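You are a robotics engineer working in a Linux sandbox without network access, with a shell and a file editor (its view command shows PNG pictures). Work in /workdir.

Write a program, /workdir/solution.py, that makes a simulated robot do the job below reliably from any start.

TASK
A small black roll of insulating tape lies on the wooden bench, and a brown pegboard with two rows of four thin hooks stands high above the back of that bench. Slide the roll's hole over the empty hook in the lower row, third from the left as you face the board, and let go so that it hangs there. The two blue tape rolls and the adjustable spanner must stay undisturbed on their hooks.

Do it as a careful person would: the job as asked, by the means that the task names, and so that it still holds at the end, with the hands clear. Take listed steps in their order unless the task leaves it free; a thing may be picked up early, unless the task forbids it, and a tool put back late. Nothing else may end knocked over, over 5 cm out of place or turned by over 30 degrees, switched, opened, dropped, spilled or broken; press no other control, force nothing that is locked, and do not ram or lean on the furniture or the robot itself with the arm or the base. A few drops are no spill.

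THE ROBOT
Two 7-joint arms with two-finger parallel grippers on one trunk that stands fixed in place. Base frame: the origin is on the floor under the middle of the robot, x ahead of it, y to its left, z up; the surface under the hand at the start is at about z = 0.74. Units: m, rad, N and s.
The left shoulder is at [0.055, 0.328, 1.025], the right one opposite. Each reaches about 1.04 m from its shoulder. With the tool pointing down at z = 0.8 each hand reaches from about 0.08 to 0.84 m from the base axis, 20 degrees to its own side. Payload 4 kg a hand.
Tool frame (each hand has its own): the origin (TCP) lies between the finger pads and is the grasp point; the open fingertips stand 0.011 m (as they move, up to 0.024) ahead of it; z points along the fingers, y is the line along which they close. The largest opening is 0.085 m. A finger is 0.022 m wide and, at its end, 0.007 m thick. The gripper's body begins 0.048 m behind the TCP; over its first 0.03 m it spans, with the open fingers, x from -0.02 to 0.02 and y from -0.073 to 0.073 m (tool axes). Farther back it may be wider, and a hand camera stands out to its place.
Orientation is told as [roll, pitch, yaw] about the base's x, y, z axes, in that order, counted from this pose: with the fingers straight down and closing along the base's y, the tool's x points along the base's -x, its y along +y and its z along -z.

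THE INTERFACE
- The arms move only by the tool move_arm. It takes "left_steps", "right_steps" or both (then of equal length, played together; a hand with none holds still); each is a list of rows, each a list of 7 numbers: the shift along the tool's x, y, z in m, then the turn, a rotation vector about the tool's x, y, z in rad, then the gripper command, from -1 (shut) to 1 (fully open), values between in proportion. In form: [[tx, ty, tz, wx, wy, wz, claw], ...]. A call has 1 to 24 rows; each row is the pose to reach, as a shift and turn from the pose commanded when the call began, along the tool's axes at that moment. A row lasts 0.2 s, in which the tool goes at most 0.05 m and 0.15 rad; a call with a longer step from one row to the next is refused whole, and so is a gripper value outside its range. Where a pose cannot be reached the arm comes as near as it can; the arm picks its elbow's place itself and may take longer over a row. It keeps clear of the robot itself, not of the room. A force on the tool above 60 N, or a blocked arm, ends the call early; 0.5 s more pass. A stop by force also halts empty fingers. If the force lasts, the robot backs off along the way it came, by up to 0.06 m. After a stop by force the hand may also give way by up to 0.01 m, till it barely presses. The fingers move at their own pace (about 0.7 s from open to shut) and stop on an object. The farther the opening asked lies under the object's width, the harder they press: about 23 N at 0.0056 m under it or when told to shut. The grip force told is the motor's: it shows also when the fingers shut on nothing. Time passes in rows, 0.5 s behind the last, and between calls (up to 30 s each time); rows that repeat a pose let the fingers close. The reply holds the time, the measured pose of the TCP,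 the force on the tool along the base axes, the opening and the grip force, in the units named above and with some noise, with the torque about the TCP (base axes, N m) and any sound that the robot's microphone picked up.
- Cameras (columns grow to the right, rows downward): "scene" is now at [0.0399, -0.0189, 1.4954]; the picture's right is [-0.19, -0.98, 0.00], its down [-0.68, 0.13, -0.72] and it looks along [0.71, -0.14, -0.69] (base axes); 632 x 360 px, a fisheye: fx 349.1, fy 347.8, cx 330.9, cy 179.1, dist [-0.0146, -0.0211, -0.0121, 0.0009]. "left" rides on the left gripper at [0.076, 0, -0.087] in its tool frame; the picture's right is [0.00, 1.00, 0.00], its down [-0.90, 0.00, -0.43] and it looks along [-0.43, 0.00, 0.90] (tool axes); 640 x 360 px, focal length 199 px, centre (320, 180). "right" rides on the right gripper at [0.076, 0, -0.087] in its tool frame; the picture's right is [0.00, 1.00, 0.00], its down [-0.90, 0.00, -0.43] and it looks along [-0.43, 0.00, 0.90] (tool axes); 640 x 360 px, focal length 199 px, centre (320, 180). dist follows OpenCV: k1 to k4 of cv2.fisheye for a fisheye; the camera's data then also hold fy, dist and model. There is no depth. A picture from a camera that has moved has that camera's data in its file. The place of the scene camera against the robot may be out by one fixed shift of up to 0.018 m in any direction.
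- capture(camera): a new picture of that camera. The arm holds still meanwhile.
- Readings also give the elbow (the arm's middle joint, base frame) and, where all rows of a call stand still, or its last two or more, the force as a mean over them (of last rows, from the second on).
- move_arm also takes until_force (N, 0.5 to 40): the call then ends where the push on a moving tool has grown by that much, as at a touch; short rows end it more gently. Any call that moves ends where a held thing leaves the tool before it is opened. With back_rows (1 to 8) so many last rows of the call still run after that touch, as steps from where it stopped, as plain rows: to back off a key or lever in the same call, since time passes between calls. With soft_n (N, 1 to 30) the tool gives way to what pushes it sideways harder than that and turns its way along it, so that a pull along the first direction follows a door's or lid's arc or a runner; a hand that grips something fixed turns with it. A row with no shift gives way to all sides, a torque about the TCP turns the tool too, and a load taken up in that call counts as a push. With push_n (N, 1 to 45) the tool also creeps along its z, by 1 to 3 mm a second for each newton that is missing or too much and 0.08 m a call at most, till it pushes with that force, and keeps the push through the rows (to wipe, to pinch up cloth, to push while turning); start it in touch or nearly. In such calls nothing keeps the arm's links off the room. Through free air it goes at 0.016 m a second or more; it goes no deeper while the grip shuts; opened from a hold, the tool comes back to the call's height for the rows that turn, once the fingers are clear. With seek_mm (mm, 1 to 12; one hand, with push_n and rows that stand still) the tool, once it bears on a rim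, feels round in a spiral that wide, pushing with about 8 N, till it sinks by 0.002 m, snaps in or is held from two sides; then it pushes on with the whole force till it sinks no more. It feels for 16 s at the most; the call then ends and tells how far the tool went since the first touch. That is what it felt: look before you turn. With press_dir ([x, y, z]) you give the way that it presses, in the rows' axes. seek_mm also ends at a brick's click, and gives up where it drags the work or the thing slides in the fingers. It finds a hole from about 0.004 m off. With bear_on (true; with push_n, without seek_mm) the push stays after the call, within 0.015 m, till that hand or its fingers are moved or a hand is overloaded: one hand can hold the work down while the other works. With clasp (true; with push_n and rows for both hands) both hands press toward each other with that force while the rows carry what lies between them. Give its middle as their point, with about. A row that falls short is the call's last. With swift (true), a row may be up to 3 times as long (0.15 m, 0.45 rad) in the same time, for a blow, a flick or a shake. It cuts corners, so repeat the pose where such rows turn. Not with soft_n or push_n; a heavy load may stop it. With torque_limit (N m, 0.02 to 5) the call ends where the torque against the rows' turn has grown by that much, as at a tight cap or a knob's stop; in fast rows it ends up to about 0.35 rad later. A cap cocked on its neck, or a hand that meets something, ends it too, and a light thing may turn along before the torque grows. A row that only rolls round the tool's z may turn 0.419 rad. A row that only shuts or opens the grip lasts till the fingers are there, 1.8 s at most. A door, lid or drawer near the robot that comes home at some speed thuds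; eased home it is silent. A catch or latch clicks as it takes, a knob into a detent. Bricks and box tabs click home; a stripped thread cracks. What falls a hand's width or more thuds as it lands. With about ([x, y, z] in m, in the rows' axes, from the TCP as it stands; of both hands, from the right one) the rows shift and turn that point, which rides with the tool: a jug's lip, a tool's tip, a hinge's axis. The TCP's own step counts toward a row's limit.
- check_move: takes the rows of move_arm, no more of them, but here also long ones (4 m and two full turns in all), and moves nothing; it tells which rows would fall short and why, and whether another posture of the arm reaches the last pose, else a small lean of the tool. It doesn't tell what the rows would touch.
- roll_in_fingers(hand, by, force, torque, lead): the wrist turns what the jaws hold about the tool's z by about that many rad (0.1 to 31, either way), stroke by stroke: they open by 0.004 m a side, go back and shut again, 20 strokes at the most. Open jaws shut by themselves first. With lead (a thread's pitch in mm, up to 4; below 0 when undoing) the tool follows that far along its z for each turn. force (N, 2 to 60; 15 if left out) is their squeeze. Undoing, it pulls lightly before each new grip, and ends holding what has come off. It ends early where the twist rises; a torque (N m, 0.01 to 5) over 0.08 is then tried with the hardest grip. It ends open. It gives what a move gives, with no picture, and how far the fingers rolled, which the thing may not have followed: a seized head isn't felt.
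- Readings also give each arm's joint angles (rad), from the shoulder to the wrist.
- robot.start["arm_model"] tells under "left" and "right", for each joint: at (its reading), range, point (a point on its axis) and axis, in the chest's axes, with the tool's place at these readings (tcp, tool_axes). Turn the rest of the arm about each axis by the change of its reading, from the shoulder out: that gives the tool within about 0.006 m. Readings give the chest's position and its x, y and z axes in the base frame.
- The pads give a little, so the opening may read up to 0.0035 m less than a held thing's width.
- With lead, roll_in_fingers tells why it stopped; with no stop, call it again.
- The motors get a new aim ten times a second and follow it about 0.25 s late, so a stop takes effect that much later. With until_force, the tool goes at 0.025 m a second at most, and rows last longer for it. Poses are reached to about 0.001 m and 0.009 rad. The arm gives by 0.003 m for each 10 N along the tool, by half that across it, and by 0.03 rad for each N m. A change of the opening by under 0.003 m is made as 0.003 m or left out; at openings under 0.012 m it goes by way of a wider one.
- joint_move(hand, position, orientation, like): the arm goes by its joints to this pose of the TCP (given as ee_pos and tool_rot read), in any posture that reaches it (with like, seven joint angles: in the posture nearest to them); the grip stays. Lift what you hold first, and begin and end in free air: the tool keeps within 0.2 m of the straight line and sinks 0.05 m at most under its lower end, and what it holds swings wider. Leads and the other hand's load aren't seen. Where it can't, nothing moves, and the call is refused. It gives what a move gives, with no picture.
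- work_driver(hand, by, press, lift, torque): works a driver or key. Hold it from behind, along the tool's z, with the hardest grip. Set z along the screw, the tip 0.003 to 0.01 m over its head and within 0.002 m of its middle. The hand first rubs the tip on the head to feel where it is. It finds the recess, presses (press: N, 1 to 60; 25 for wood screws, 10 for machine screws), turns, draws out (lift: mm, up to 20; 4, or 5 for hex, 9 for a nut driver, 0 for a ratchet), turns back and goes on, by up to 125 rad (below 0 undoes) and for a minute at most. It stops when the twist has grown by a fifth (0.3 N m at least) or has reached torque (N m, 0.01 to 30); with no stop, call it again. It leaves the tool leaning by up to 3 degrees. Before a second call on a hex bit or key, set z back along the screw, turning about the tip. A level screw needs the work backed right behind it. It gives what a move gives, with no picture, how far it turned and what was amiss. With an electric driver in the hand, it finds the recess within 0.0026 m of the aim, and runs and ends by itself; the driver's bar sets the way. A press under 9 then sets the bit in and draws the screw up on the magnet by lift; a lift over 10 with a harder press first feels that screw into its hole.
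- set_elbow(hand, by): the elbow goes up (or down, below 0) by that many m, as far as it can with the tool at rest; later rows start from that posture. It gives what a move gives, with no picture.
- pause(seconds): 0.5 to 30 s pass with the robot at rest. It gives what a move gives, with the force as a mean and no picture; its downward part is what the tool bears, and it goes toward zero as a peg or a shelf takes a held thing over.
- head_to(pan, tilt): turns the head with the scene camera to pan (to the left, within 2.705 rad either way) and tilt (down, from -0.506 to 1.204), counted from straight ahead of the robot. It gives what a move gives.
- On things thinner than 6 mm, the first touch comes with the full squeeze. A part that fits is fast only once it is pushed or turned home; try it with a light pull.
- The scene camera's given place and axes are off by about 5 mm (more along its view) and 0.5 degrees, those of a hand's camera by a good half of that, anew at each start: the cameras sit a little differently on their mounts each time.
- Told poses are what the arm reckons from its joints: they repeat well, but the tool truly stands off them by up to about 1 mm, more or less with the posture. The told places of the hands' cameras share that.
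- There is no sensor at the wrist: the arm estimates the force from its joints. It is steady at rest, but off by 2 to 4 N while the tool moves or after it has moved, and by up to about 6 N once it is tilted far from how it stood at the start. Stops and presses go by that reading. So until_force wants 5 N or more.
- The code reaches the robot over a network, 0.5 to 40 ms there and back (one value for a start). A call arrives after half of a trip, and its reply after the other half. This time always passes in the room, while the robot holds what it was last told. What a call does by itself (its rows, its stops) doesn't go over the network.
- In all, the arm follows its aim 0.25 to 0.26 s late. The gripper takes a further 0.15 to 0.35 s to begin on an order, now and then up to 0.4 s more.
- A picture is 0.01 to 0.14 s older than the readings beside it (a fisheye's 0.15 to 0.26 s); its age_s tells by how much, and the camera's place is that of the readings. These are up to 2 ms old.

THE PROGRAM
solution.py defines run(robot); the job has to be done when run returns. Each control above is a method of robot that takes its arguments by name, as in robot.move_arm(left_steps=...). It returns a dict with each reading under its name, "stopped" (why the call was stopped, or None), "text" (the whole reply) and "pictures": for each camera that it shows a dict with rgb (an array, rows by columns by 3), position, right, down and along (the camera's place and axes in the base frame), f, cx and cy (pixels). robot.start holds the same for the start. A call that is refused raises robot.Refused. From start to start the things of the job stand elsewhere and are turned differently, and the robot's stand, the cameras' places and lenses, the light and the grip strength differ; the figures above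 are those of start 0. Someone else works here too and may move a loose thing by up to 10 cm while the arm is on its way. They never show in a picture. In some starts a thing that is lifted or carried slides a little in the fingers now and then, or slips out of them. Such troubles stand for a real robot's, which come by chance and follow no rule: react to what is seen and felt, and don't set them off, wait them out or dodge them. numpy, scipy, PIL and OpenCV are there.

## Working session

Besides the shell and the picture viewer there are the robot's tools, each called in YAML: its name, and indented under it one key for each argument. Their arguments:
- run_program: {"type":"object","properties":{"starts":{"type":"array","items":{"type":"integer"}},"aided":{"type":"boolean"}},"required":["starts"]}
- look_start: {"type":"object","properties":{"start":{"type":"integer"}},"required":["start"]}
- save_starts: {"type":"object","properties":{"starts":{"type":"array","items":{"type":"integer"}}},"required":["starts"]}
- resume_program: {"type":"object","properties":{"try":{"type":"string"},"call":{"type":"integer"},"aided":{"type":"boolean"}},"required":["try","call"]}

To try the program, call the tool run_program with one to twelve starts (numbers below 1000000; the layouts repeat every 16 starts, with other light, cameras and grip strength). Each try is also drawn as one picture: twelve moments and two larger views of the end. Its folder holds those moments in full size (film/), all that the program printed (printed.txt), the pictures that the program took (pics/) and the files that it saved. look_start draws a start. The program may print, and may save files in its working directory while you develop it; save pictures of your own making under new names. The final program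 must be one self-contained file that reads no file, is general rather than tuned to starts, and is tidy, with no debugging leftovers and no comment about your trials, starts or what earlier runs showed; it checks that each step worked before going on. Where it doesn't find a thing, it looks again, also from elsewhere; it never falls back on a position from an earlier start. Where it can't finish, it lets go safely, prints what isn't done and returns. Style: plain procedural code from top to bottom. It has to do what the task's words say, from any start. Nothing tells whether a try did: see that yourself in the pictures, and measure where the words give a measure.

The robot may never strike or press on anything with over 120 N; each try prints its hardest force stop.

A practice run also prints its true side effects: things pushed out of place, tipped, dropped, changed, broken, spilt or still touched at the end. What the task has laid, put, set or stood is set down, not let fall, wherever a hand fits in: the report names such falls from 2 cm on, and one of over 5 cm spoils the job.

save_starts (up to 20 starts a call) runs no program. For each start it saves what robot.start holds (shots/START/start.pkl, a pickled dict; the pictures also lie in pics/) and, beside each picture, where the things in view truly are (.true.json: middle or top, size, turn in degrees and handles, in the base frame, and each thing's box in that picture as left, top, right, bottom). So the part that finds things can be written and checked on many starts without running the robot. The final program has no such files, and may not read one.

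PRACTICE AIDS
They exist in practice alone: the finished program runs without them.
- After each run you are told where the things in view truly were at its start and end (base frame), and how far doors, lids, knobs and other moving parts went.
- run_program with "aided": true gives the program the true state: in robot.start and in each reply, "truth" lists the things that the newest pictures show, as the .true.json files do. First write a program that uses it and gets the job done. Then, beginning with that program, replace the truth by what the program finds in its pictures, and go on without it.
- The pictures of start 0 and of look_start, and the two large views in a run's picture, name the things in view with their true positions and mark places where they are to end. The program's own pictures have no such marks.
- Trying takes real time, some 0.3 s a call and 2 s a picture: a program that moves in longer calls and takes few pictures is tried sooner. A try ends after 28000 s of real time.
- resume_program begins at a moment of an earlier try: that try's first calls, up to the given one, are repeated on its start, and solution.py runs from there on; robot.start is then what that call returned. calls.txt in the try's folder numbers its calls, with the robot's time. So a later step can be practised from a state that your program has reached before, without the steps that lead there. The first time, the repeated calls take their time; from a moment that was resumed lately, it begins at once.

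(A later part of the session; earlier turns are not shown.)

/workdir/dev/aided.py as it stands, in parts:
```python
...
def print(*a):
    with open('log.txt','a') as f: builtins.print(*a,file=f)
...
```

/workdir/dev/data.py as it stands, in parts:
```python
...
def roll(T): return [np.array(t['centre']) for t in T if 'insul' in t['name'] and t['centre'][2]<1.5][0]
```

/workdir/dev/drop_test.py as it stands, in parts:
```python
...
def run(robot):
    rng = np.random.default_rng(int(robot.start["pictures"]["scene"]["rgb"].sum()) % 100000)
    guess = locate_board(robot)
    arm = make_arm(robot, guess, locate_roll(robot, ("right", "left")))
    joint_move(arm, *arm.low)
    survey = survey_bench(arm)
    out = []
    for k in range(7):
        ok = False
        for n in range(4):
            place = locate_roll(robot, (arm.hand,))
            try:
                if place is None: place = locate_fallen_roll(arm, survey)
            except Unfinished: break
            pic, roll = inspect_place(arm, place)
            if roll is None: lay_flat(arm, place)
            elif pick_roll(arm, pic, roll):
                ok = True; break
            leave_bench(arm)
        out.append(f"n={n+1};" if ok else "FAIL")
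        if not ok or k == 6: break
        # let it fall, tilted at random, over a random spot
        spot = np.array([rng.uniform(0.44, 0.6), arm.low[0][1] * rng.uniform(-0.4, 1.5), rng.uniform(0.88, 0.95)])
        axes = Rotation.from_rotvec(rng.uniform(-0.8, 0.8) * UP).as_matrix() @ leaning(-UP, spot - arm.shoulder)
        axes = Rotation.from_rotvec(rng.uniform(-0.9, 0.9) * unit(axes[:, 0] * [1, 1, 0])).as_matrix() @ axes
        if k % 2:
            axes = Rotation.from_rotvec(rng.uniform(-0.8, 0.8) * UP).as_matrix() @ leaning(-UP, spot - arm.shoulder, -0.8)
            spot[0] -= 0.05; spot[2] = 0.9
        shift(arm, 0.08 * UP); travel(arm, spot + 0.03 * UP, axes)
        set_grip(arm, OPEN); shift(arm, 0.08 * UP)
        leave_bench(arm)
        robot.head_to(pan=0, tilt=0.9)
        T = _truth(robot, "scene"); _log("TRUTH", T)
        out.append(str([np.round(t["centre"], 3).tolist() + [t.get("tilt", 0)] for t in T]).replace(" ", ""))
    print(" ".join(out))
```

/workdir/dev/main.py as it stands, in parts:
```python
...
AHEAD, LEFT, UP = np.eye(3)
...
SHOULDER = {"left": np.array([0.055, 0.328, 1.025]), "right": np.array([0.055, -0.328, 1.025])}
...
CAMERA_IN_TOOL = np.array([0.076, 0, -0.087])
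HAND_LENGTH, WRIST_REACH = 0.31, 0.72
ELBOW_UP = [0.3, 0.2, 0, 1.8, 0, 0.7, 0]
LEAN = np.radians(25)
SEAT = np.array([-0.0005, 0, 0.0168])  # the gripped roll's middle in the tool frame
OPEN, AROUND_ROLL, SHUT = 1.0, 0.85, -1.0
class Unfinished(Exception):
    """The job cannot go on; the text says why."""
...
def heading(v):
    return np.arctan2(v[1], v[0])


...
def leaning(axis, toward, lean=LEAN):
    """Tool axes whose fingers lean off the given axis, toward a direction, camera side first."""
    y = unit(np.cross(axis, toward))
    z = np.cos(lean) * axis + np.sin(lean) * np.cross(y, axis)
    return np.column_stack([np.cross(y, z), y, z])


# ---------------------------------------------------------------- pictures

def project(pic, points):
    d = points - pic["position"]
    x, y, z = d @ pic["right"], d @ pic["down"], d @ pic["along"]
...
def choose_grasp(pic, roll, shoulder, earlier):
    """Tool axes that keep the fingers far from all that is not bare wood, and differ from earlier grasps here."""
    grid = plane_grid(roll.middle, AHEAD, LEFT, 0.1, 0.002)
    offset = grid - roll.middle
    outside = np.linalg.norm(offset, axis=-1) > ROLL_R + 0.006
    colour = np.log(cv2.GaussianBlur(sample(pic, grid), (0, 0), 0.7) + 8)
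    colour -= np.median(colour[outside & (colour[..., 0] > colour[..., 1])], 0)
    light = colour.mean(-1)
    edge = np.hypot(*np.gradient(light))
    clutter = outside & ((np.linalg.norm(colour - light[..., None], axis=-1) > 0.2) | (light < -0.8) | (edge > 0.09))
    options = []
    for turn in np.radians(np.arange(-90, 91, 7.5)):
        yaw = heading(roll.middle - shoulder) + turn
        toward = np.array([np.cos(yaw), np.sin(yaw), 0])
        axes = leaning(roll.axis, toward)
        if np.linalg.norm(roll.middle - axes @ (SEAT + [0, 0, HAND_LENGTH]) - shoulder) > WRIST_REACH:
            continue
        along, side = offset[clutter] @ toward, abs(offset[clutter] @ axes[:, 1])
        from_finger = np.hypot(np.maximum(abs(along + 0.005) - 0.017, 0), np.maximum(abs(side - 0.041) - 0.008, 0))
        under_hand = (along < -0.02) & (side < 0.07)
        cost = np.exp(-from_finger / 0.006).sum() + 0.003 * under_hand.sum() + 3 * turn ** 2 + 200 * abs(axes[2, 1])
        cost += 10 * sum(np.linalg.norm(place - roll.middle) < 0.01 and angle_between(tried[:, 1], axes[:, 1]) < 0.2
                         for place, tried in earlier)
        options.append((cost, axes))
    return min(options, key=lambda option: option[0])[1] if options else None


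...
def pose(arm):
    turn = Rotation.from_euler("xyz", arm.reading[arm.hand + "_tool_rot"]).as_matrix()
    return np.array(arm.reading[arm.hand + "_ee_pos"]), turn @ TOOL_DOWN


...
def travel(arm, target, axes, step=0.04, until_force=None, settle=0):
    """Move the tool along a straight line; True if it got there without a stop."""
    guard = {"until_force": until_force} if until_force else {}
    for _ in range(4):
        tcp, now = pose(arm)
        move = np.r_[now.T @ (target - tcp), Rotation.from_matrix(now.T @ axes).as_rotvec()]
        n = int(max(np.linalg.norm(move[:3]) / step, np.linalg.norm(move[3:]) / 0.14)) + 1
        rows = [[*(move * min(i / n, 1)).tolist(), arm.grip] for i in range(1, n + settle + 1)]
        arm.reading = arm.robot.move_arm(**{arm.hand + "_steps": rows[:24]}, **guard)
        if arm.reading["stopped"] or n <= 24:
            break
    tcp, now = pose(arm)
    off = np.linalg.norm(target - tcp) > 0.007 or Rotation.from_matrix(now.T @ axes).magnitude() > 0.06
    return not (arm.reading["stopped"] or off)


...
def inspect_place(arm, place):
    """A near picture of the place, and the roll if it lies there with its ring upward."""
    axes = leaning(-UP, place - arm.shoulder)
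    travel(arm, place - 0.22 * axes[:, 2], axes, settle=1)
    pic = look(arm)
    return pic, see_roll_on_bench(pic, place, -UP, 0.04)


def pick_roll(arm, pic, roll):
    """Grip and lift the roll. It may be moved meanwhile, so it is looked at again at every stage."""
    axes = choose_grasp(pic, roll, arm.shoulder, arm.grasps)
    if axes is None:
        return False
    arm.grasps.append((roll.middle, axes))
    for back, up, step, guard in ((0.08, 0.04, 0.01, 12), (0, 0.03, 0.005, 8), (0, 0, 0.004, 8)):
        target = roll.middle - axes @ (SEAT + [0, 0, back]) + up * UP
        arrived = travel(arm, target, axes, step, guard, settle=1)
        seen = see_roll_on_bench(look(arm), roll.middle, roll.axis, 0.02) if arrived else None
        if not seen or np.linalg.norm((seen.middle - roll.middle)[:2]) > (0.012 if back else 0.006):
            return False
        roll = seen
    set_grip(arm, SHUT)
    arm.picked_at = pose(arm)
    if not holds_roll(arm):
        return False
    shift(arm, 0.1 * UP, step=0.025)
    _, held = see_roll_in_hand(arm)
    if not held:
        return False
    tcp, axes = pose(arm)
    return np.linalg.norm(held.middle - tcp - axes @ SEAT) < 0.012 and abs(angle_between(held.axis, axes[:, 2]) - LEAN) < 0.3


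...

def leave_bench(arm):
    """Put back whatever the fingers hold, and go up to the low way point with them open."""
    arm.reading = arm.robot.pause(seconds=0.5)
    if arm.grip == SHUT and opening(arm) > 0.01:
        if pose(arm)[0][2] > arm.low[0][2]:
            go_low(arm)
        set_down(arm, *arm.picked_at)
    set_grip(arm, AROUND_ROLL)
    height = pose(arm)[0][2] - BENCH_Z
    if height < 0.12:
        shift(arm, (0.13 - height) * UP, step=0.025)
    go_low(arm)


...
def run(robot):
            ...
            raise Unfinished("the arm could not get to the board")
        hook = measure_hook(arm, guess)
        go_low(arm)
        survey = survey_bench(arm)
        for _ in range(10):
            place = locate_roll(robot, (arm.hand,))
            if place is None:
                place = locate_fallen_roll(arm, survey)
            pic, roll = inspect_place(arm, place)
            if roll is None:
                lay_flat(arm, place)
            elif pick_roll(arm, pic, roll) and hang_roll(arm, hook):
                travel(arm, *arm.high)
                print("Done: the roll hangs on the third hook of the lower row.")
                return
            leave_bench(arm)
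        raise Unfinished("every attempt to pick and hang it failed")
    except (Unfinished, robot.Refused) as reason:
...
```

run_program:
  starts: [240,242,243,248]
  aided: true

```text
start 240: the program ran to its end; ended at 217 s after 150 calls; force stops 0; side effects: table tape on the floor; table tape was dropped, not set down; picture: runs/014_start240/film.png
truly, at the start (base frame, m): insulating tape middle [0.468, -0.071, 0.749], turned 165.0 degrees; bottom third pegboard hook top [0.964, -0.014, 1.426], turned -90.0 degrees; masking tape middle [0.974, -0.014, 1.542], turned 80.0 degrees; masking tape middle [0.974, 0.214, 1.389], turned 79.0 degrees; adjustable spanner middle [0.984, -0.27, 1.328], turned -175.0 degrees; ground jumper middle [0.434, -0.341, 0.748], turned -92.0 degrees; ground jumper middle [0.434, -0.294, 0.748], turned -89.0 degrees; battery pack middle [0.54, 0.33, 0.773], turned -84.0 degrees; ground jumper middle [0.434, -0.247, 0.748], turned -88.0 degrees; ground jumper middle [0.434, -0.2, 0.748], turned -93.0 degrees; battery pack middle [0.55, 0.215, 0.773], turned -97.0 degrees; spanner middle [0.534, -0.39, 0.744], turned 8.0 degrees
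truly, at the end (base frame, m): insulating tape middle [1.349, 4.438, 0.031], turned 98.0 degrees; bottom third pegboard hook top [0.964, -0.014, 1.426], turned -90.0 degrees; masking tape middle [0.974, -0.014, 1.542], turned 80.0 degrees; masking tape middle [0.974, 0.214, 1.389], turned 79.0 degrees; adjustable spanner middle [0.984, -0.27, 1.328], turned -175.0 degrees; ground jumper middle [0.427, -0.199, 0.748], turned -93.0 degrees; lug crimper lever middle [0.796, -0.129, 1.076], turned to -0.0 degrees (shut 0.0, open 70.0); ground jumper middle [0.434, -0.247, 0.748], turned -88.0 degrees; ground jumper middle [0.434, -0.294, 0.748], turned -89.0 degrees; lug crimper ram middle [0.8, -0.06, 0.97], slid to -0.0 (shut 0.0, open 0.057); ground jumper middle [0.434, -0.341, 0.748], turned -92.0 degrees; cordless screwdriver trigger middle [0.564, 0.021, 0.759], slid to -0.0 (shut 0.0, open 0.004); cordless screwdriver middle [0.561, 0.049, 0.759], turned -8.0 degrees; spanner middle [0.534, -0.39, 0.744], turned 8.0 degrees; battery pack middle [0.54, 0.33, 0.773], turned -84.0 degrees; battery pack middle [0.55, 0.215, 0.773], turned -97.0 degrees
truly, parts that move: lug crimper lever turns from 0 (shut) to 70 (open) degrees: -0 at the start, -0 to -0 on the way, -0 at the end; lug crimper ram slides from 0 (shut) to 57 (open) mm: -0 at the start, -0 to -0 on the way, -0 at the end; cordless screwdriver trigger slides from 0 (shut) to 4 (open) mm: -0 at the start, -0 to -0 on the way, -0 at the end; cordless screwdriver direction switch turns from 0 (shut) to 50 (open) degrees: -0 at the start, -0 to -0 on the way, -0 at the end; depth test block left screw slides from 0 (shut) to 18 (open) mm: 0 at the start, 0 to 0 on the way, 0 at the end; depth test block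 middle screw slides from 0 (shut) to 18 (open) mm: 0 at the start, 0 to 0 on the way, 0 at the end; depth test block right screw slides from 0 (shut) to 18 (open) mm: 0 at the start, 0 to 0 on the way, 0 at the end
n=1; [[0.722,-0.169,0.756,13]] n=1; [[0.501,-0.203,0.76,160]] n=1; [[0.503,-0.151,0.771,90]] n=3; [[1.548,3.073,0.031,90]] FAIL

start 242: the program ran to its end; ended at 141 s after 108 calls; force stops 0; side effects: table tape on the floor; table tape was dropped, not set down; picture: runs/014_start242/film.png
truly, at the start (base frame, m): insulating tape middle [0.501, 0.011, 0.749], turned 25.0 degrees; bottom third pegboard hook top [0.964, 0.036, 1.426], turned -90.0 degrees; masking tape middle [0.974, 0.036, 1.542], turned 80.0 degrees; masking tape middle [0.974, 0.264, 1.389], turned 79.0 degrees; adjustable spanner middle [0.984, -0.22, 1.328], turned -175.0 degrees; battery pack middle [0.54, 0.38, 0.773], turned -84.0 degrees; battery pack middle [0.55, 0.265, 0.773], turned -97.0 degrees; ground jumper middle [0.504, -0.291, 0.748], turned -92.0 degrees; ground jumper middle [0.504, -0.244, 0.748], turned -89.0 degrees; ground jumper middle [0.504, -0.197, 0.748], turned -88.0 degrees; ground jumper middle [0.504, -0.15, 0.748], turned -93.0 degrees
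truly, at the end (base frame, m): bottom third pegboard hook top [0.964, 0.036, 1.426], turned -90.0 degrees; masking tape middle [0.974, 0.036, 1.542], turned 80.0 degrees; masking tape middle [0.974, 0.264, 1.389], turned 79.0 degrees; adjustable spanner middle [0.984, -0.22, 1.328], turned -175.0 degrees; battery pack middle [0.55, 0.265, 0.773], turned -97.0 degrees; cordless screwdriver middle [0.561, 0.099, 0.759], turned -9.0 degrees; cordless screwdriver trigger middle [0.564, 0.071, 0.759], slid to -0.0 (shut 0.0, open 0.004); battery pack middle [0.54, 0.38, 0.773], turned -84.0 degrees; lug crimper ram middle [0.8, -0.01, 0.97], slid to -0.0 (shut 0.0, open 0.057); ground jumper middle [0.504, -0.291, 0.748], turned -92.0 degrees; lug crimper lever middle [0.796, -0.079, 1.076], turned to -0.0 degrees (shut 0.0, open 70.0); ground jumper middle [0.504, -0.244, 0.748], turned -89.0 degrees; ground jumper middle [0.504, -0.197, 0.748], turned -88.0 degrees; ground jumper middle [0.504, -0.15, 0.748], turned -93.0 degrees
truly, parts that move: cordless screwdriver trigger slides from 0 (shut) to 4 (open) mm: -0 at the start, -0 to -0 on the way, -0 at the end; lug crimper ram slides from 0 (shut) to 57 (open) mm: -0 at the start, -0 to -0 on the way, -0 at the end; lug crimper lever turns from 0 (shut) to 70 (open) degrees: -0 at the start, -0 to -0 on the way, -0 at the end; cordless screwdriver direction switch turns from 0 (shut) to 50 (open) degrees: -0 at the start, -0 to -0 on the way, -0 at the end; tag press ram slides from 0 (shut) to 57 (open) mm: -0 at the start, -0 to -0 on the way, -0 at the end; tag press lever turns from 0 (shut) to 70 (open) degrees: -0 at the start, -0 to -0 on the way, -0 at the end; tag press word dial turns from 0 (shut) to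 120 (open) degrees: -0 at the start, -0 to -0 on the way, -0 at the end
n=1; [[0.488,-0.041,0.749,0]] n=1; [[0.466,0.045,0.749,180]] n=1; [[1.381,1.932,0.031,90]] FAIL

start 243: the program ran to its end; ended at 178 s after 131 calls; force stops 0; side effects: table tape was dropped, not set down; picture: runs/014_start243/film.png
truly, at the start (base frame, m): insulating tape middle [0.471, -0.119, 0.749], turned -27.0 degrees; bottom third pegboard hook top [0.964, -0.064, 1.426], turned -90.0 degrees; masking tape middle [0.974, -0.064, 1.542], turned 80.0 degrees; masking tape middle [0.974, 0.164, 1.389], turned 79.0 degrees; adjustable spanner middle [0.984, -0.32, 1.328], turned -175.0 degrees; battery pack middle [0.54, 0.28, 0.773], turned -84.0 degrees; ground jumper middle [0.526, -0.344, 0.748], turned -89.0 degrees; ground jumper middle [0.526, -0.297, 0.748], turned -88.0 degrees; ground jumper middle [0.526, -0.391, 0.748], turned -92.0 degrees; ground jumper middle [0.526, -0.25, 0.748], turned -93.0 degrees; battery pack middle [0.55, 0.165, 0.773], turned -97.0 degrees; tag press lever middle [0.796, 0.451, 1.076], turned to -0.0 degrees (shut 0.0, open 70.0)
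truly, at the end (base frame, m): insulating tape middle [0.376, -0.227, 0.749], turned 11.0 degrees; bottom third pegboard hook top [0.964, -0.064, 1.426], turned -90.0 degrees; masking tape middle [0.974, -0.064, 1.542], turned 80.0 degrees; masking tape middle [0.974, 0.164, 1.389], turned 79.0 degrees; adjustable spanner middle [0.984, -0.32, 1.328], turned -175.0 degrees; lug crimper lever middle [0.796, -0.179, 1.076], turned to -0.0 degrees (shut 0.0, open 70.0); ground jumper middle [0.526, -0.241, 0.748], turned -100.0 degrees; lug crimper ram middle [0.8, -0.11, 0.97], slid to -0.0 (shut 0.0, open 0.057); ground jumper middle [0.527, -0.31, 0.748], turned -79.0 degrees; ground jumper middle [0.526, -0.345, 0.748], turned -88.0 degrees; cordless screwdriver trigger middle [0.564, -0.029, 0.759], slid to -0.0 (shut 0.0, open 0.004); cordless screwdriver middle [0.561, -0.002, 0.759], turned -8.0 degrees; ground jumper middle [0.526, -0.391, 0.748], turned -92.0 degrees; battery pack middle [0.54, 0.28, 0.773], turned -84.0 degrees; spanner middle [0.626, -0.44, 0.744], turned 8.0 degrees; battery pack middle [0.55, 0.165, 0.773], turned -97.0 degrees
truly, parts that move: tag press lever turns from 0 (shut) to 70 (open) degrees: -0 at the start, -0 to -0 on the way, -0 at the end; lug crimper lever turns from 0 (shut) to 70 (open) degrees: -0 at the start, -0 to -0 on the way, -0 at the end; lug crimper ram slides from 0 (shut) to 57 (open) mm: -0 at the start, -0 to -0 on the way, -0 at the end; cordless screwdriver trigger slides from 0 (shut) to 4 (open) mm: -0 at the start, -0 to -0 on the way, -0 at the end; cordless screwdriver direction switch turns from 0 (shut) to 50 (open) degrees: -0 at the start, -0 to -0 on the way, -0 at the end; depth test block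 left screw slides from 0 (shut) to 18 (open) mm: 0 at the start, 0 to 0 on the way, 0 at the end; depth test block middle screw slides from 0 (shut) to 18 (open) mm: 0 at the start, 0 to 0 on the way, 0 at the end; depth test block right screw slides from 0 (shut) to 18 (open) mm: 0 at the start, 0 to 0 on the way, 0 at the end
n=2; [[0.654,-0.244,0.749,0]] n=1; [[0.422,-0.285,0.749,0]] n=1; [[0.501,-0.131,0.749,180]] n=1; [[0.376,-0.227,0.749,0]] FAIL

start 248: the program ran to its end; ended at 170 s after 121 calls; force stops 0; side effects: table tape was dropped, not set down; picture: runs/014_start248/film.png
truly, at the start (base frame, m): insulating tape middle [0.56, -0.095, 0.749], turned -43.0 degrees; bottom third pegboard hook top [0.964, 0.036, 1.426], turned -90.0 degrees; masking tape middle [0.974, 0.036, 1.542], turned 80.0 degrees; masking tape middle [0.974, 0.264, 1.389], turned 79.0 degrees; adjustable spanner middle [0.984, -0.22, 1.328], turned -175.0 degrees; battery pack middle [0.54, 0.38, 0.773], turned -84.0 degrees; battery pack middle [0.55, 0.265, 0.773], turned -97.0 degrees; ground jumper middle [0.57, -0.323, 0.748], turned -92.0 degrees; ground jumper middle [0.57, -0.276, 0.748], turned -89.0 degrees; ground jumper middle [0.57, -0.229, 0.748], turned -88.0 degrees
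truly, at the end (base frame, m): insulating tape middle [0.377, 0.228, 0.749], turned 66.0 degrees; bottom third pegboard hook top [0.964, 0.036, 1.426], turned -90.0 degrees; masking tape middle [0.974, 0.036, 1.542], turned 80.0 degrees; masking tape middle [0.974, 0.264, 1.389], turned 79.0 degrees; adjustable spanner middle [0.984, -0.22, 1.328], turned -175.0 degrees; battery pack middle [0.55, 0.265, 0.773], turned -97.0 degrees; cordless screwdriver middle [0.561, 0.098, 0.759], turned -8.0 degrees; cordless screwdriver trigger middle [0.564, 0.071, 0.759], slid to -0.0 (shut 0.0, open 0.004); battery pack middle [0.54, 0.38, 0.773], turned -84.0 degrees; lug crimper ram middle [0.8, -0.01, 0.97], slid to -0.0 (shut 0.0, open 0.057); lug crimper lever middle [0.796, -0.079, 1.076], turned to -0.0 degrees (shut 0.0, open 70.0); ground jumper middle [0.57, -0.323, 0.748], turned -92.0 degrees; ground jumper middle [0.57, -0.276, 0.748], turned -89.0 degrees; ground jumper middle [0.57, -0.229, 0.748], turned -88.0 degrees
truly, parts that move: cordless screwdriver trigger slides from 0 (shut) to 4 (open) mm: -0 at the start, -0 to -0 on the way, -0 at the end; lug crimper ram slides from 0 (shut) to 57 (open) mm: -0 at the start, -0 to -0 on the way, -0 at the end; lug crimper lever turns from 0 (shut) to 70 (open) degrees: -0 at the start, -0 to -0 on the way, -0 at the end; cordless screwdriver direction switch turns from 0 (shut) to 50 (open) degrees: -0 at the start, -0 to -0 on the way, -0 at the end
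n=1; [[0.466,-0.04,0.749,0]] n=1; [[0.398,0.181,0.749,0]] n=1; [[0.453,0.279,0.749,0]] n=1; [[0.377,0.228,0.749,0]] FAIL
```

```bash
cd /workdir; f(){ sed -E 's/ F=\[[^]]*\]//' | tr -s ' '| cut -c1-${1:-190}; }; awk '/TRUTH/{n++} n==4' runs/014_start243/log.txt | head -14 | f; echo; awk '/TRUTH/{n++} n==4' runs/014_start248/log.txt | head -10 | f; echo;  awk '/TRUTH/{n++} n==3' runs/014_start240/log.txt | head -42 | f
```

```text
TRUTH [{'name': 'insulating tape', 'centre': [0.376, -0.227, 0.749], 'size': [0.062, 0.062, 0.019], 'yaw': 11.0, 'tilt': 0, 'foot_top_z': [0.74, 0.759]}]
locate_roll [ 0.376 -0.226 0.7495] cpu=0.96
travel False t=148.1 p=[ 0.298 -0.2511 0.9552] err=[10.6 3.1 6.3] q=[ 0.28 -0.32 -0.03 2.53 -0.01 0.49 0. ] o=0.0789 None 
see_roll_on_bench {'middle': '[ 0.3767 -0.226 0.7495]', 'axis': '[-0. -0. -1.]'} 
choose_grasp z[ 0.422 0.019 -0.906] x[0.905 0.041 0.423] 
travel False t=152.2 p=[ 0.3074 -0.2454 0.9395] err=[-28.9 -17.6 62.1] q=[-1.14 -0.57 -0.86 2.53 -0.94 0.83 1.14] o=0.0789 None 
pick_roll False 
set_grip None t=153.9 p=[ 0.3074 -0.2454 0.9396] q=[-1.14 -0.57 -0.86 2.53 -0.94 0.83 1.14] o=0.0789 None 
travel True t=155.7 p=[ 0.4862 -0.1954 1.0648] err=[ 1.2 -0.2 -0.2] q=[-1.68 -0.51 -1.39 1.82 -0.8 1.12 0.77] o=0.0789 None 
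leave_bench None 
locate_roll [ 0.376 -0.226 0.7495] cpu=0.86
travel False t=158.2 p=[ 0.2945 -0.2515 0.952 ] err=[7.1 2.7 3.1] q=[-1.07 -0.58 -0.7 2.54 -0.87 0.9 1.21] o=0.0789 None 
see_roll_on_bench {'middle': '[ 0.3765 -0.2262 0.7495]', 'axis': '[-0. -0. -1.]'} 
choose_grasp z[ 0.323 0.272 -0.906] x[0.694 0.583 0.423] 

TRUTH [{'name': 'insulating tape', 'centre': [0.377, 0.228, 0.749], 'size': [0.062, 0.062, 0.019], 'yaw': 66.0, 'tilt': 0, 'foot_top_z': [0.74, 0.759]}]
locate_roll [0.38 0.232 0.7495] cpu=1.03
travel False t=142.0 p=[0.2967 0.2564 0.9523] err=[ 5.9 -1.9 3.4] q=[-0.7 -0.43 -0.58 2.53 -0.69 0.66 0.89] o=0.0792 None 
see_roll_on_bench {'middle': '[0.3788 0.2316 0.7495]', 'axis': '[-0. -0. -1.]'} 
choose_grasp z[ 0.405 -0.121 -0.906] x[ 0.869 -0.259 0.423] 
travel False t=143.4 p=[0.3031 0.2545 0.9455] err=[-36.9 11.4 68.1] q=[-1.24 -0.62 -0.78 2.53 -0.94 0.96 1.31] o=0.0792 None 
pick_roll False 
set_grip None t=145.2 p=[0.3031 0.2546 0.9455] q=[-1.24 -0.62 -0.78 2.53 -0.94 0.96 1.31] o=0.0792 None 
travel True t=146.9 p=[0.484 0.1904 1.0648] err=[ 0.3 -0.8 -0.2] q=[-1.69 -0.6 -1.31 1.82 -0.89 1.21 0.85] o=0.0792 None 
leave_bench None 

TRUTH [{'name': 'insulating tape', 'centre': [0.503, -0.151, 0.771], 'size': [0.062, 0.062, 0.019], 'yaw': 11.0, 'tilt': 90, 'foot_top_z': [0.727, 0.815]}]
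locate_roll None cpu=4.99
set_grip None t=113.1 p=[ 0.4779 -0.1745 1.0643] q=[ 1.5 0.04 1.2 1.88 -0.07 0.81 0.08] o=0.0792 None 
find_new_black [ 0.502 -0.148 0.759] cpu=1.21
travel True t=117.1 p=[ 0.4161 -0.1824 0.9584] err=[0.3 0.3 0. ] q=[ 1.48 0.04 1.13 2.27 -0.1 0.42 0.12] o=0.0792 None 
see_roll_on_bench None 
travel True t=121.4 p=[ 0.4716 -0.1594 0.8983] err=[-0.6 0.6 0.3] q=[ 0.95 0.34 0.7 2.21 -0.85 0.33 0.83] o=0.0792 None 
find_standing_roll {'middle': '[ 0.5029 -0.1502 0.771 ]', 'axis': '[-0.2006 0.9797 0. ]'} 
travel True t=124.2 p=[ 0.5032 -0.1502 0.8608] err=[ 0.3 0. -0.2] q=[ 0.92 0.71 0.61 1.61 -0.15 0.98 1.44] o=0.0792 None 
travel True t=129.1 p=[ 0.5028 -0.1506 0.7751] err=[-0.1 -0.4 0.1] q=[ 0.88 0.85 0.56 1.68 -0.23 0.78 1.47] o=0.0792 None 
set_grip None t=130.9 p=[ 0.5027 -0.1505 0.7754] q=[ 0.88 0.85 0.56 1.68 -0.23 0.78 1.47] o=0.0608 None 
travel True t=132.2 p=[ 0.5025 -0.1502 0.876 ] err=[-0.2 0.3 0.6] q=[ 0.92 0.69 0.63 1.61 -0.15 1. 1.46] o=0.0608 None 
travel True t=135.9 p=[ 0.4676 -0.0704 0.869 ] err=[ 0.3 -0.1 -1. ] q=[-0.02 0.58 -0.8 2.3 -0.97 -0.48 1.07] o=0.0608 None 
travel True t=142.2 p=[ 0.4683 -0.0694 0.7694] err=[1. 0.9 2.4] q=[ 0.03 0.96 -0.77 2.35 -0.63 -0.87 0.86] o=0.0608 None 
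set_grip None t=143.4 p=[ 0.4679 -0.0694 0.7675] q=[ 0.03 0.97 -0.77 2.34 -0.64 -0.85 0.86] o=0.0784 None 
set_down None 
lay_flat None 
set_grip None t=145.1 p=[ 0.468 -0.0694 0.7676] q=[ 0.03 0.97 -0.77 2.34 -0.64 -0.85 0.86] o=0.0784 None 
travel True t=146.6 p=[ 0.4677 -0.0698 0.8705] err=[-0.3 -0.4 0.5] q=[-0.01 0.58 -0.79 2.3 -0.96 -0.49 1.04] o=0.0784 None 
travel True t=149.7 p=[ 0.4778 -0.1728 1.0645] err=[-0.1 1.4 -0.5] q=[-0.82 0.35 -1.52 1.83 -2.55 -0.93 2.6 ] o=0.0784 None 
joint_move True t=158.1 p=[ 0.4782 -0.1746 1.0651] err=[ 0.3 -0.4 0.1] q=[ 0.21 0.04 -0.16 1.85 0.02 0.81 -0.03] o=0.0784 None 
leave_bench None 
locate_roll [ 0.476 -0.064 0.7495] cpu=0.87
travel True t=160.5 p=[ 0.3963 -0.1135 0.9483] err=[-0.9 -0.1 -0.6] q=[ 0.34 0.1 -0.26 2.22 0.09 0.38 -0.1 ] o=0.0784 None 
see_roll_on_bench {'middle': '[ 0.4746 -0.0635 0.7495]', 'axis': '[-0. -0. -1.]'} 
choose_grasp z[ 0.417 0.071 -0.906] x[0.893 0.153 0.423] 
travel True t=165.1 p=[ 0.4356 -0.0702 0.8781] err=[0.9 0.1 0.7] q=[ 0.98 0.39 0.28 2.14 0.46 0.28 -0.99] o=0.0784 None 
see_roll_on_bench {'middle': '[ 0.4752 -0.0633 0.7495]', 'axis': '[-0. -0. -1.]'} 
travel True t=169.6 p=[ 0.4684 -0.0647 0.7949] err=[-0.3 -0.3 -0. ] q=[ 0.96 0.65 0.35 2.12 0.46 0.03 -1.01] o=0.0784 None 
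see_roll_on_bench None 
pick_roll False 
set_grip None t=171.4 p=[ 0.4685 -0.0647 0.7949] q=[ 0.96 0.65 0.35 2.12 0.46 0.03 -1.01] o=0.0784 None 
travel True t=172.7 p=[ 0.4684 -0.0652 0.8704] err=[-0.1 -0.5 0.4] q=[ 0.86 0.45 0.19 2.06 0.49 0.29 -0.98] o=0.0784 None 
travel True t=174.7 p=[ 0.4783 -0.1735 1.065 ] err=[0.4 0.7 0. ] q=[ 0.28 0.04 -0.08 1.85 0.01 0.82 -0.01] o=0.0784 None 
leave_bench None 
locate_roll [ 0.466 -0.002 0.7495] cpu=0.68
travel True t=177.1 p=[ 0.3927 -0.0596 0.9482] err=[-0.5 0.2 -0.7] q=[ 0.49 0.17 -0.22 2.15 0.13 0.4 -0.14] o=0.0784 None 
see_roll_on_bench {'middle': '[ 0.4644 -0.0022 0.7495]', 'axis': '[-0. -0. -1.]'} 
choose_grasp z[ 0.205 0.37 -0.906] x[0.439 0.793 0.423] 
travel True t=181.7 p=[ 0.4457 -0.0374 0.8777] err=[0.9 0.2 0.3] q=[ 0.12 0.49 -0.51 2.04 0.08 0.28 0.45] o=0.0784 None 
see_roll_on_bench {'middle': '[ 0.4652 -0.0023 0.7495]', 'axis': '[-0. -0. -1.]'} 
travel True t=186.2 p=[ 0.4614 -0.0084 0.7947] err=[-0.6 -0.3 -0.2] q=[ 0.3 0.7 -0.36 2.01 0.13 0.08 0.41] o=0.0784 None 
```

```bash
cd /workdir; python3 - <<'E'
s=open('dev/main.py').read()
def rep(old,new):
    global s
    assert s.count(old)==1,old
    s=s.replace(old,new)
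rep('''HAND_LENGTH, WRIST_REACH = 0.31, 0.72
''','''HAND_LENGTH = 0.31
WRIST_NEAREST, WRIST_FARTHEST = 0.27, 0.72  # from the shoulder
''')
rep('''

# ---------------------------------------------------------------- pictures
''','''

def approaches(place, axis, shoulder):
    """The leaning tool axes with which the arm can come down to a place, each with its turn, least turned first."""
    found = []
    for turn in sorted(np.radians(np.arange(-135, 136, 7.5)) * np.sign(shoulder[1]), key=abs):
        yaw = heading(place - shoulder) + turn
        axes = leaning(axis, np.array([np.cos(yaw), np.sin(yaw), 0]))
        wrist = np.linalg.norm(place - np.outer(HAND_LENGTH + np.array([0.017, 0.12, 0.22]), axes[:, 2]) - shoulder, axis=1)
        if WRIST_NEAREST < wrist.min() and wrist.max() < WRIST_FARTHEST:
            found.append((axes, turn))
    if not found:
        raise Unfinished("it lies out of the arm's reach")
    return found


# ---------------------------------------------------------------- pictures
''')
rep('''    for turn in np.radians(np.arange(-90, 91, 7.5)):
        yaw = heading(roll.middle - shoulder) + turn
        toward = np.array([np.cos(yaw), np.sin(yaw), 0])
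        axes = leaning(roll.axis, toward)
        if np.linalg.norm(roll.middle - axes @ (SEAT + [0, 0, HAND_LENGTH]) - shoulder) > WRIST_REACH:
            continue
        along, side = offset[clutter] @ toward, abs(offset[clutter] @ axes[:, 1])
''','''    for axes, turn in approaches(roll.middle, roll.axis, shoulder):
        along, side = offset[clutter] @ np.cross(UP, axes[:, 1]) * -1, abs(offset[clutter] @ axes[:, 1])
''')
rep("offset[clutter] @ np.cross(UP, axes[:, 1]) * -1","offset[clutter] @ np.cross(UP, axes[:, 1])")
rep('''    return min(options, key=lambda option: option[0])[1] if options else None''','''    return min(options, key=lambda option: option[0])[1]''')
rep('''    if axes is None:
        return False
''','')
rep('''    axes = leaning(-UP, place - arm.shoulder)
    travel(arm, place - 0.22''','''    axes, _ = approaches(place, -UP, arm.shoulder)[0]
    travel(arm, place - 0.22''')
rep('''    axes = leaning(-UP, place - arm.shoulder)
    travel(arm, place + 0.25''','''    axes, _ = approaches(place, -UP, arm.shoulder)[0]
    travel(arm, place + 0.25''')
open('dev/main.py','w').write(s)
E
python3 - <<'E'
import sys; sys.path.insert(0,'/workdir/dev')
from main import *
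ax=leaning(-UP,np.array([1,0.3,0])); print(np.cross(UP,ax[:,1]), ax[:,2])
for p in [(0.376,-0.227),(0.25,-0.3),(0.2,-0.33),(0.47,-0.119),(0.8,-0.1),(0.87,-0.1),(0.45,0.4)]:
    try:
        a=approaches(np.array([*p,0.7495]),-UP,SHOULDER['right']); print(p,len(a),np.degrees(a[0][1]))
    except Unfinished as e: print(p,e)
E
```

```text
[ 0.95782629  0.28734789 -0.        ] [ 0.40479488  0.12143846 -0.90630779]
(0.376, -0.227) 24 52.50000000000001
(0.25, -0.3) 8 112.5
(0.2, -0.33) it lies out of the arm's reach
(0.47, -0.119) 37 -0.0
(0.8, -0.1) 15 -0.0
(0.87, -0.1) 5 -0.0
(0.45, 0.4) 9 -0.0
```

```bash
cd /workdir; python3 - <<'E'
s=open('dev/drop_test.py').read()
a=s.index("        # let it fall"); b=s.index("        leave_bench(arm)\n        robot.head_to")
s=s[:a]+'''        tcp, now = pose(arm)
        target = np.array([rng.uniform(0.42, 0.56), arm.low[0][1] * rng.uniform(-0.2, 1.5), 1.06]); axes = arm.low[1]
        move = np.r_[now.T @ (target - tcp), Rotation.from_matrix(now.T @ axes).as_rotvec()]
        n = int(max(np.linalg.norm(move[:3]) / 0.04, np.linalg.norm(move[3:]) / 0.14)) + 1
        j = rng.integers(max(n - 3, 1), n + 1)
        arm.reading = robot.move_arm(**{arm.hand + "_steps": [[*(move * min(i / n, 1)).tolist(), SHUT if i < j else OPEN] for i in range(1, n + 3)]})
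        arm.grip = OPEN
'''+s[b:]
s=s.replace("range(7)","range(17)").replace("k == 6","k == 16").replace('out.append(f"n={n+1};" if ok else "FAIL")','out.append((f"n={n+1};" if n else "") if ok else "FAIL")')
s=s.replace('''out.append(str([np.round(t["centre"], 3).tolist() + [t.get("tilt", 0)] for t in T]).replace(" ", ""))''','''out.append("".join("." if t.get("tilt", 0) % 180 == 0 and t["centre"][2] < 0.752 else str(np.round(t["centre"], 2).tolist() + [t.get("tilt", 0)]).replace(" ", "") for t in T) or "?")''').replace('print(" ".join(out))','print("".join(out))')
s=s.replace("            pic, roll = inspect_place(arm, place)\n","            try: pic, roll = inspect_place(arm, place)\n            except Unfinished: break\n")
open('dev/drop_test.py','w').write(s)
E
cat dev/main.py dev/wrap.py dev/drop_test.py > solution.py; python3 -c "import solution"
```

```text
(no output)
```

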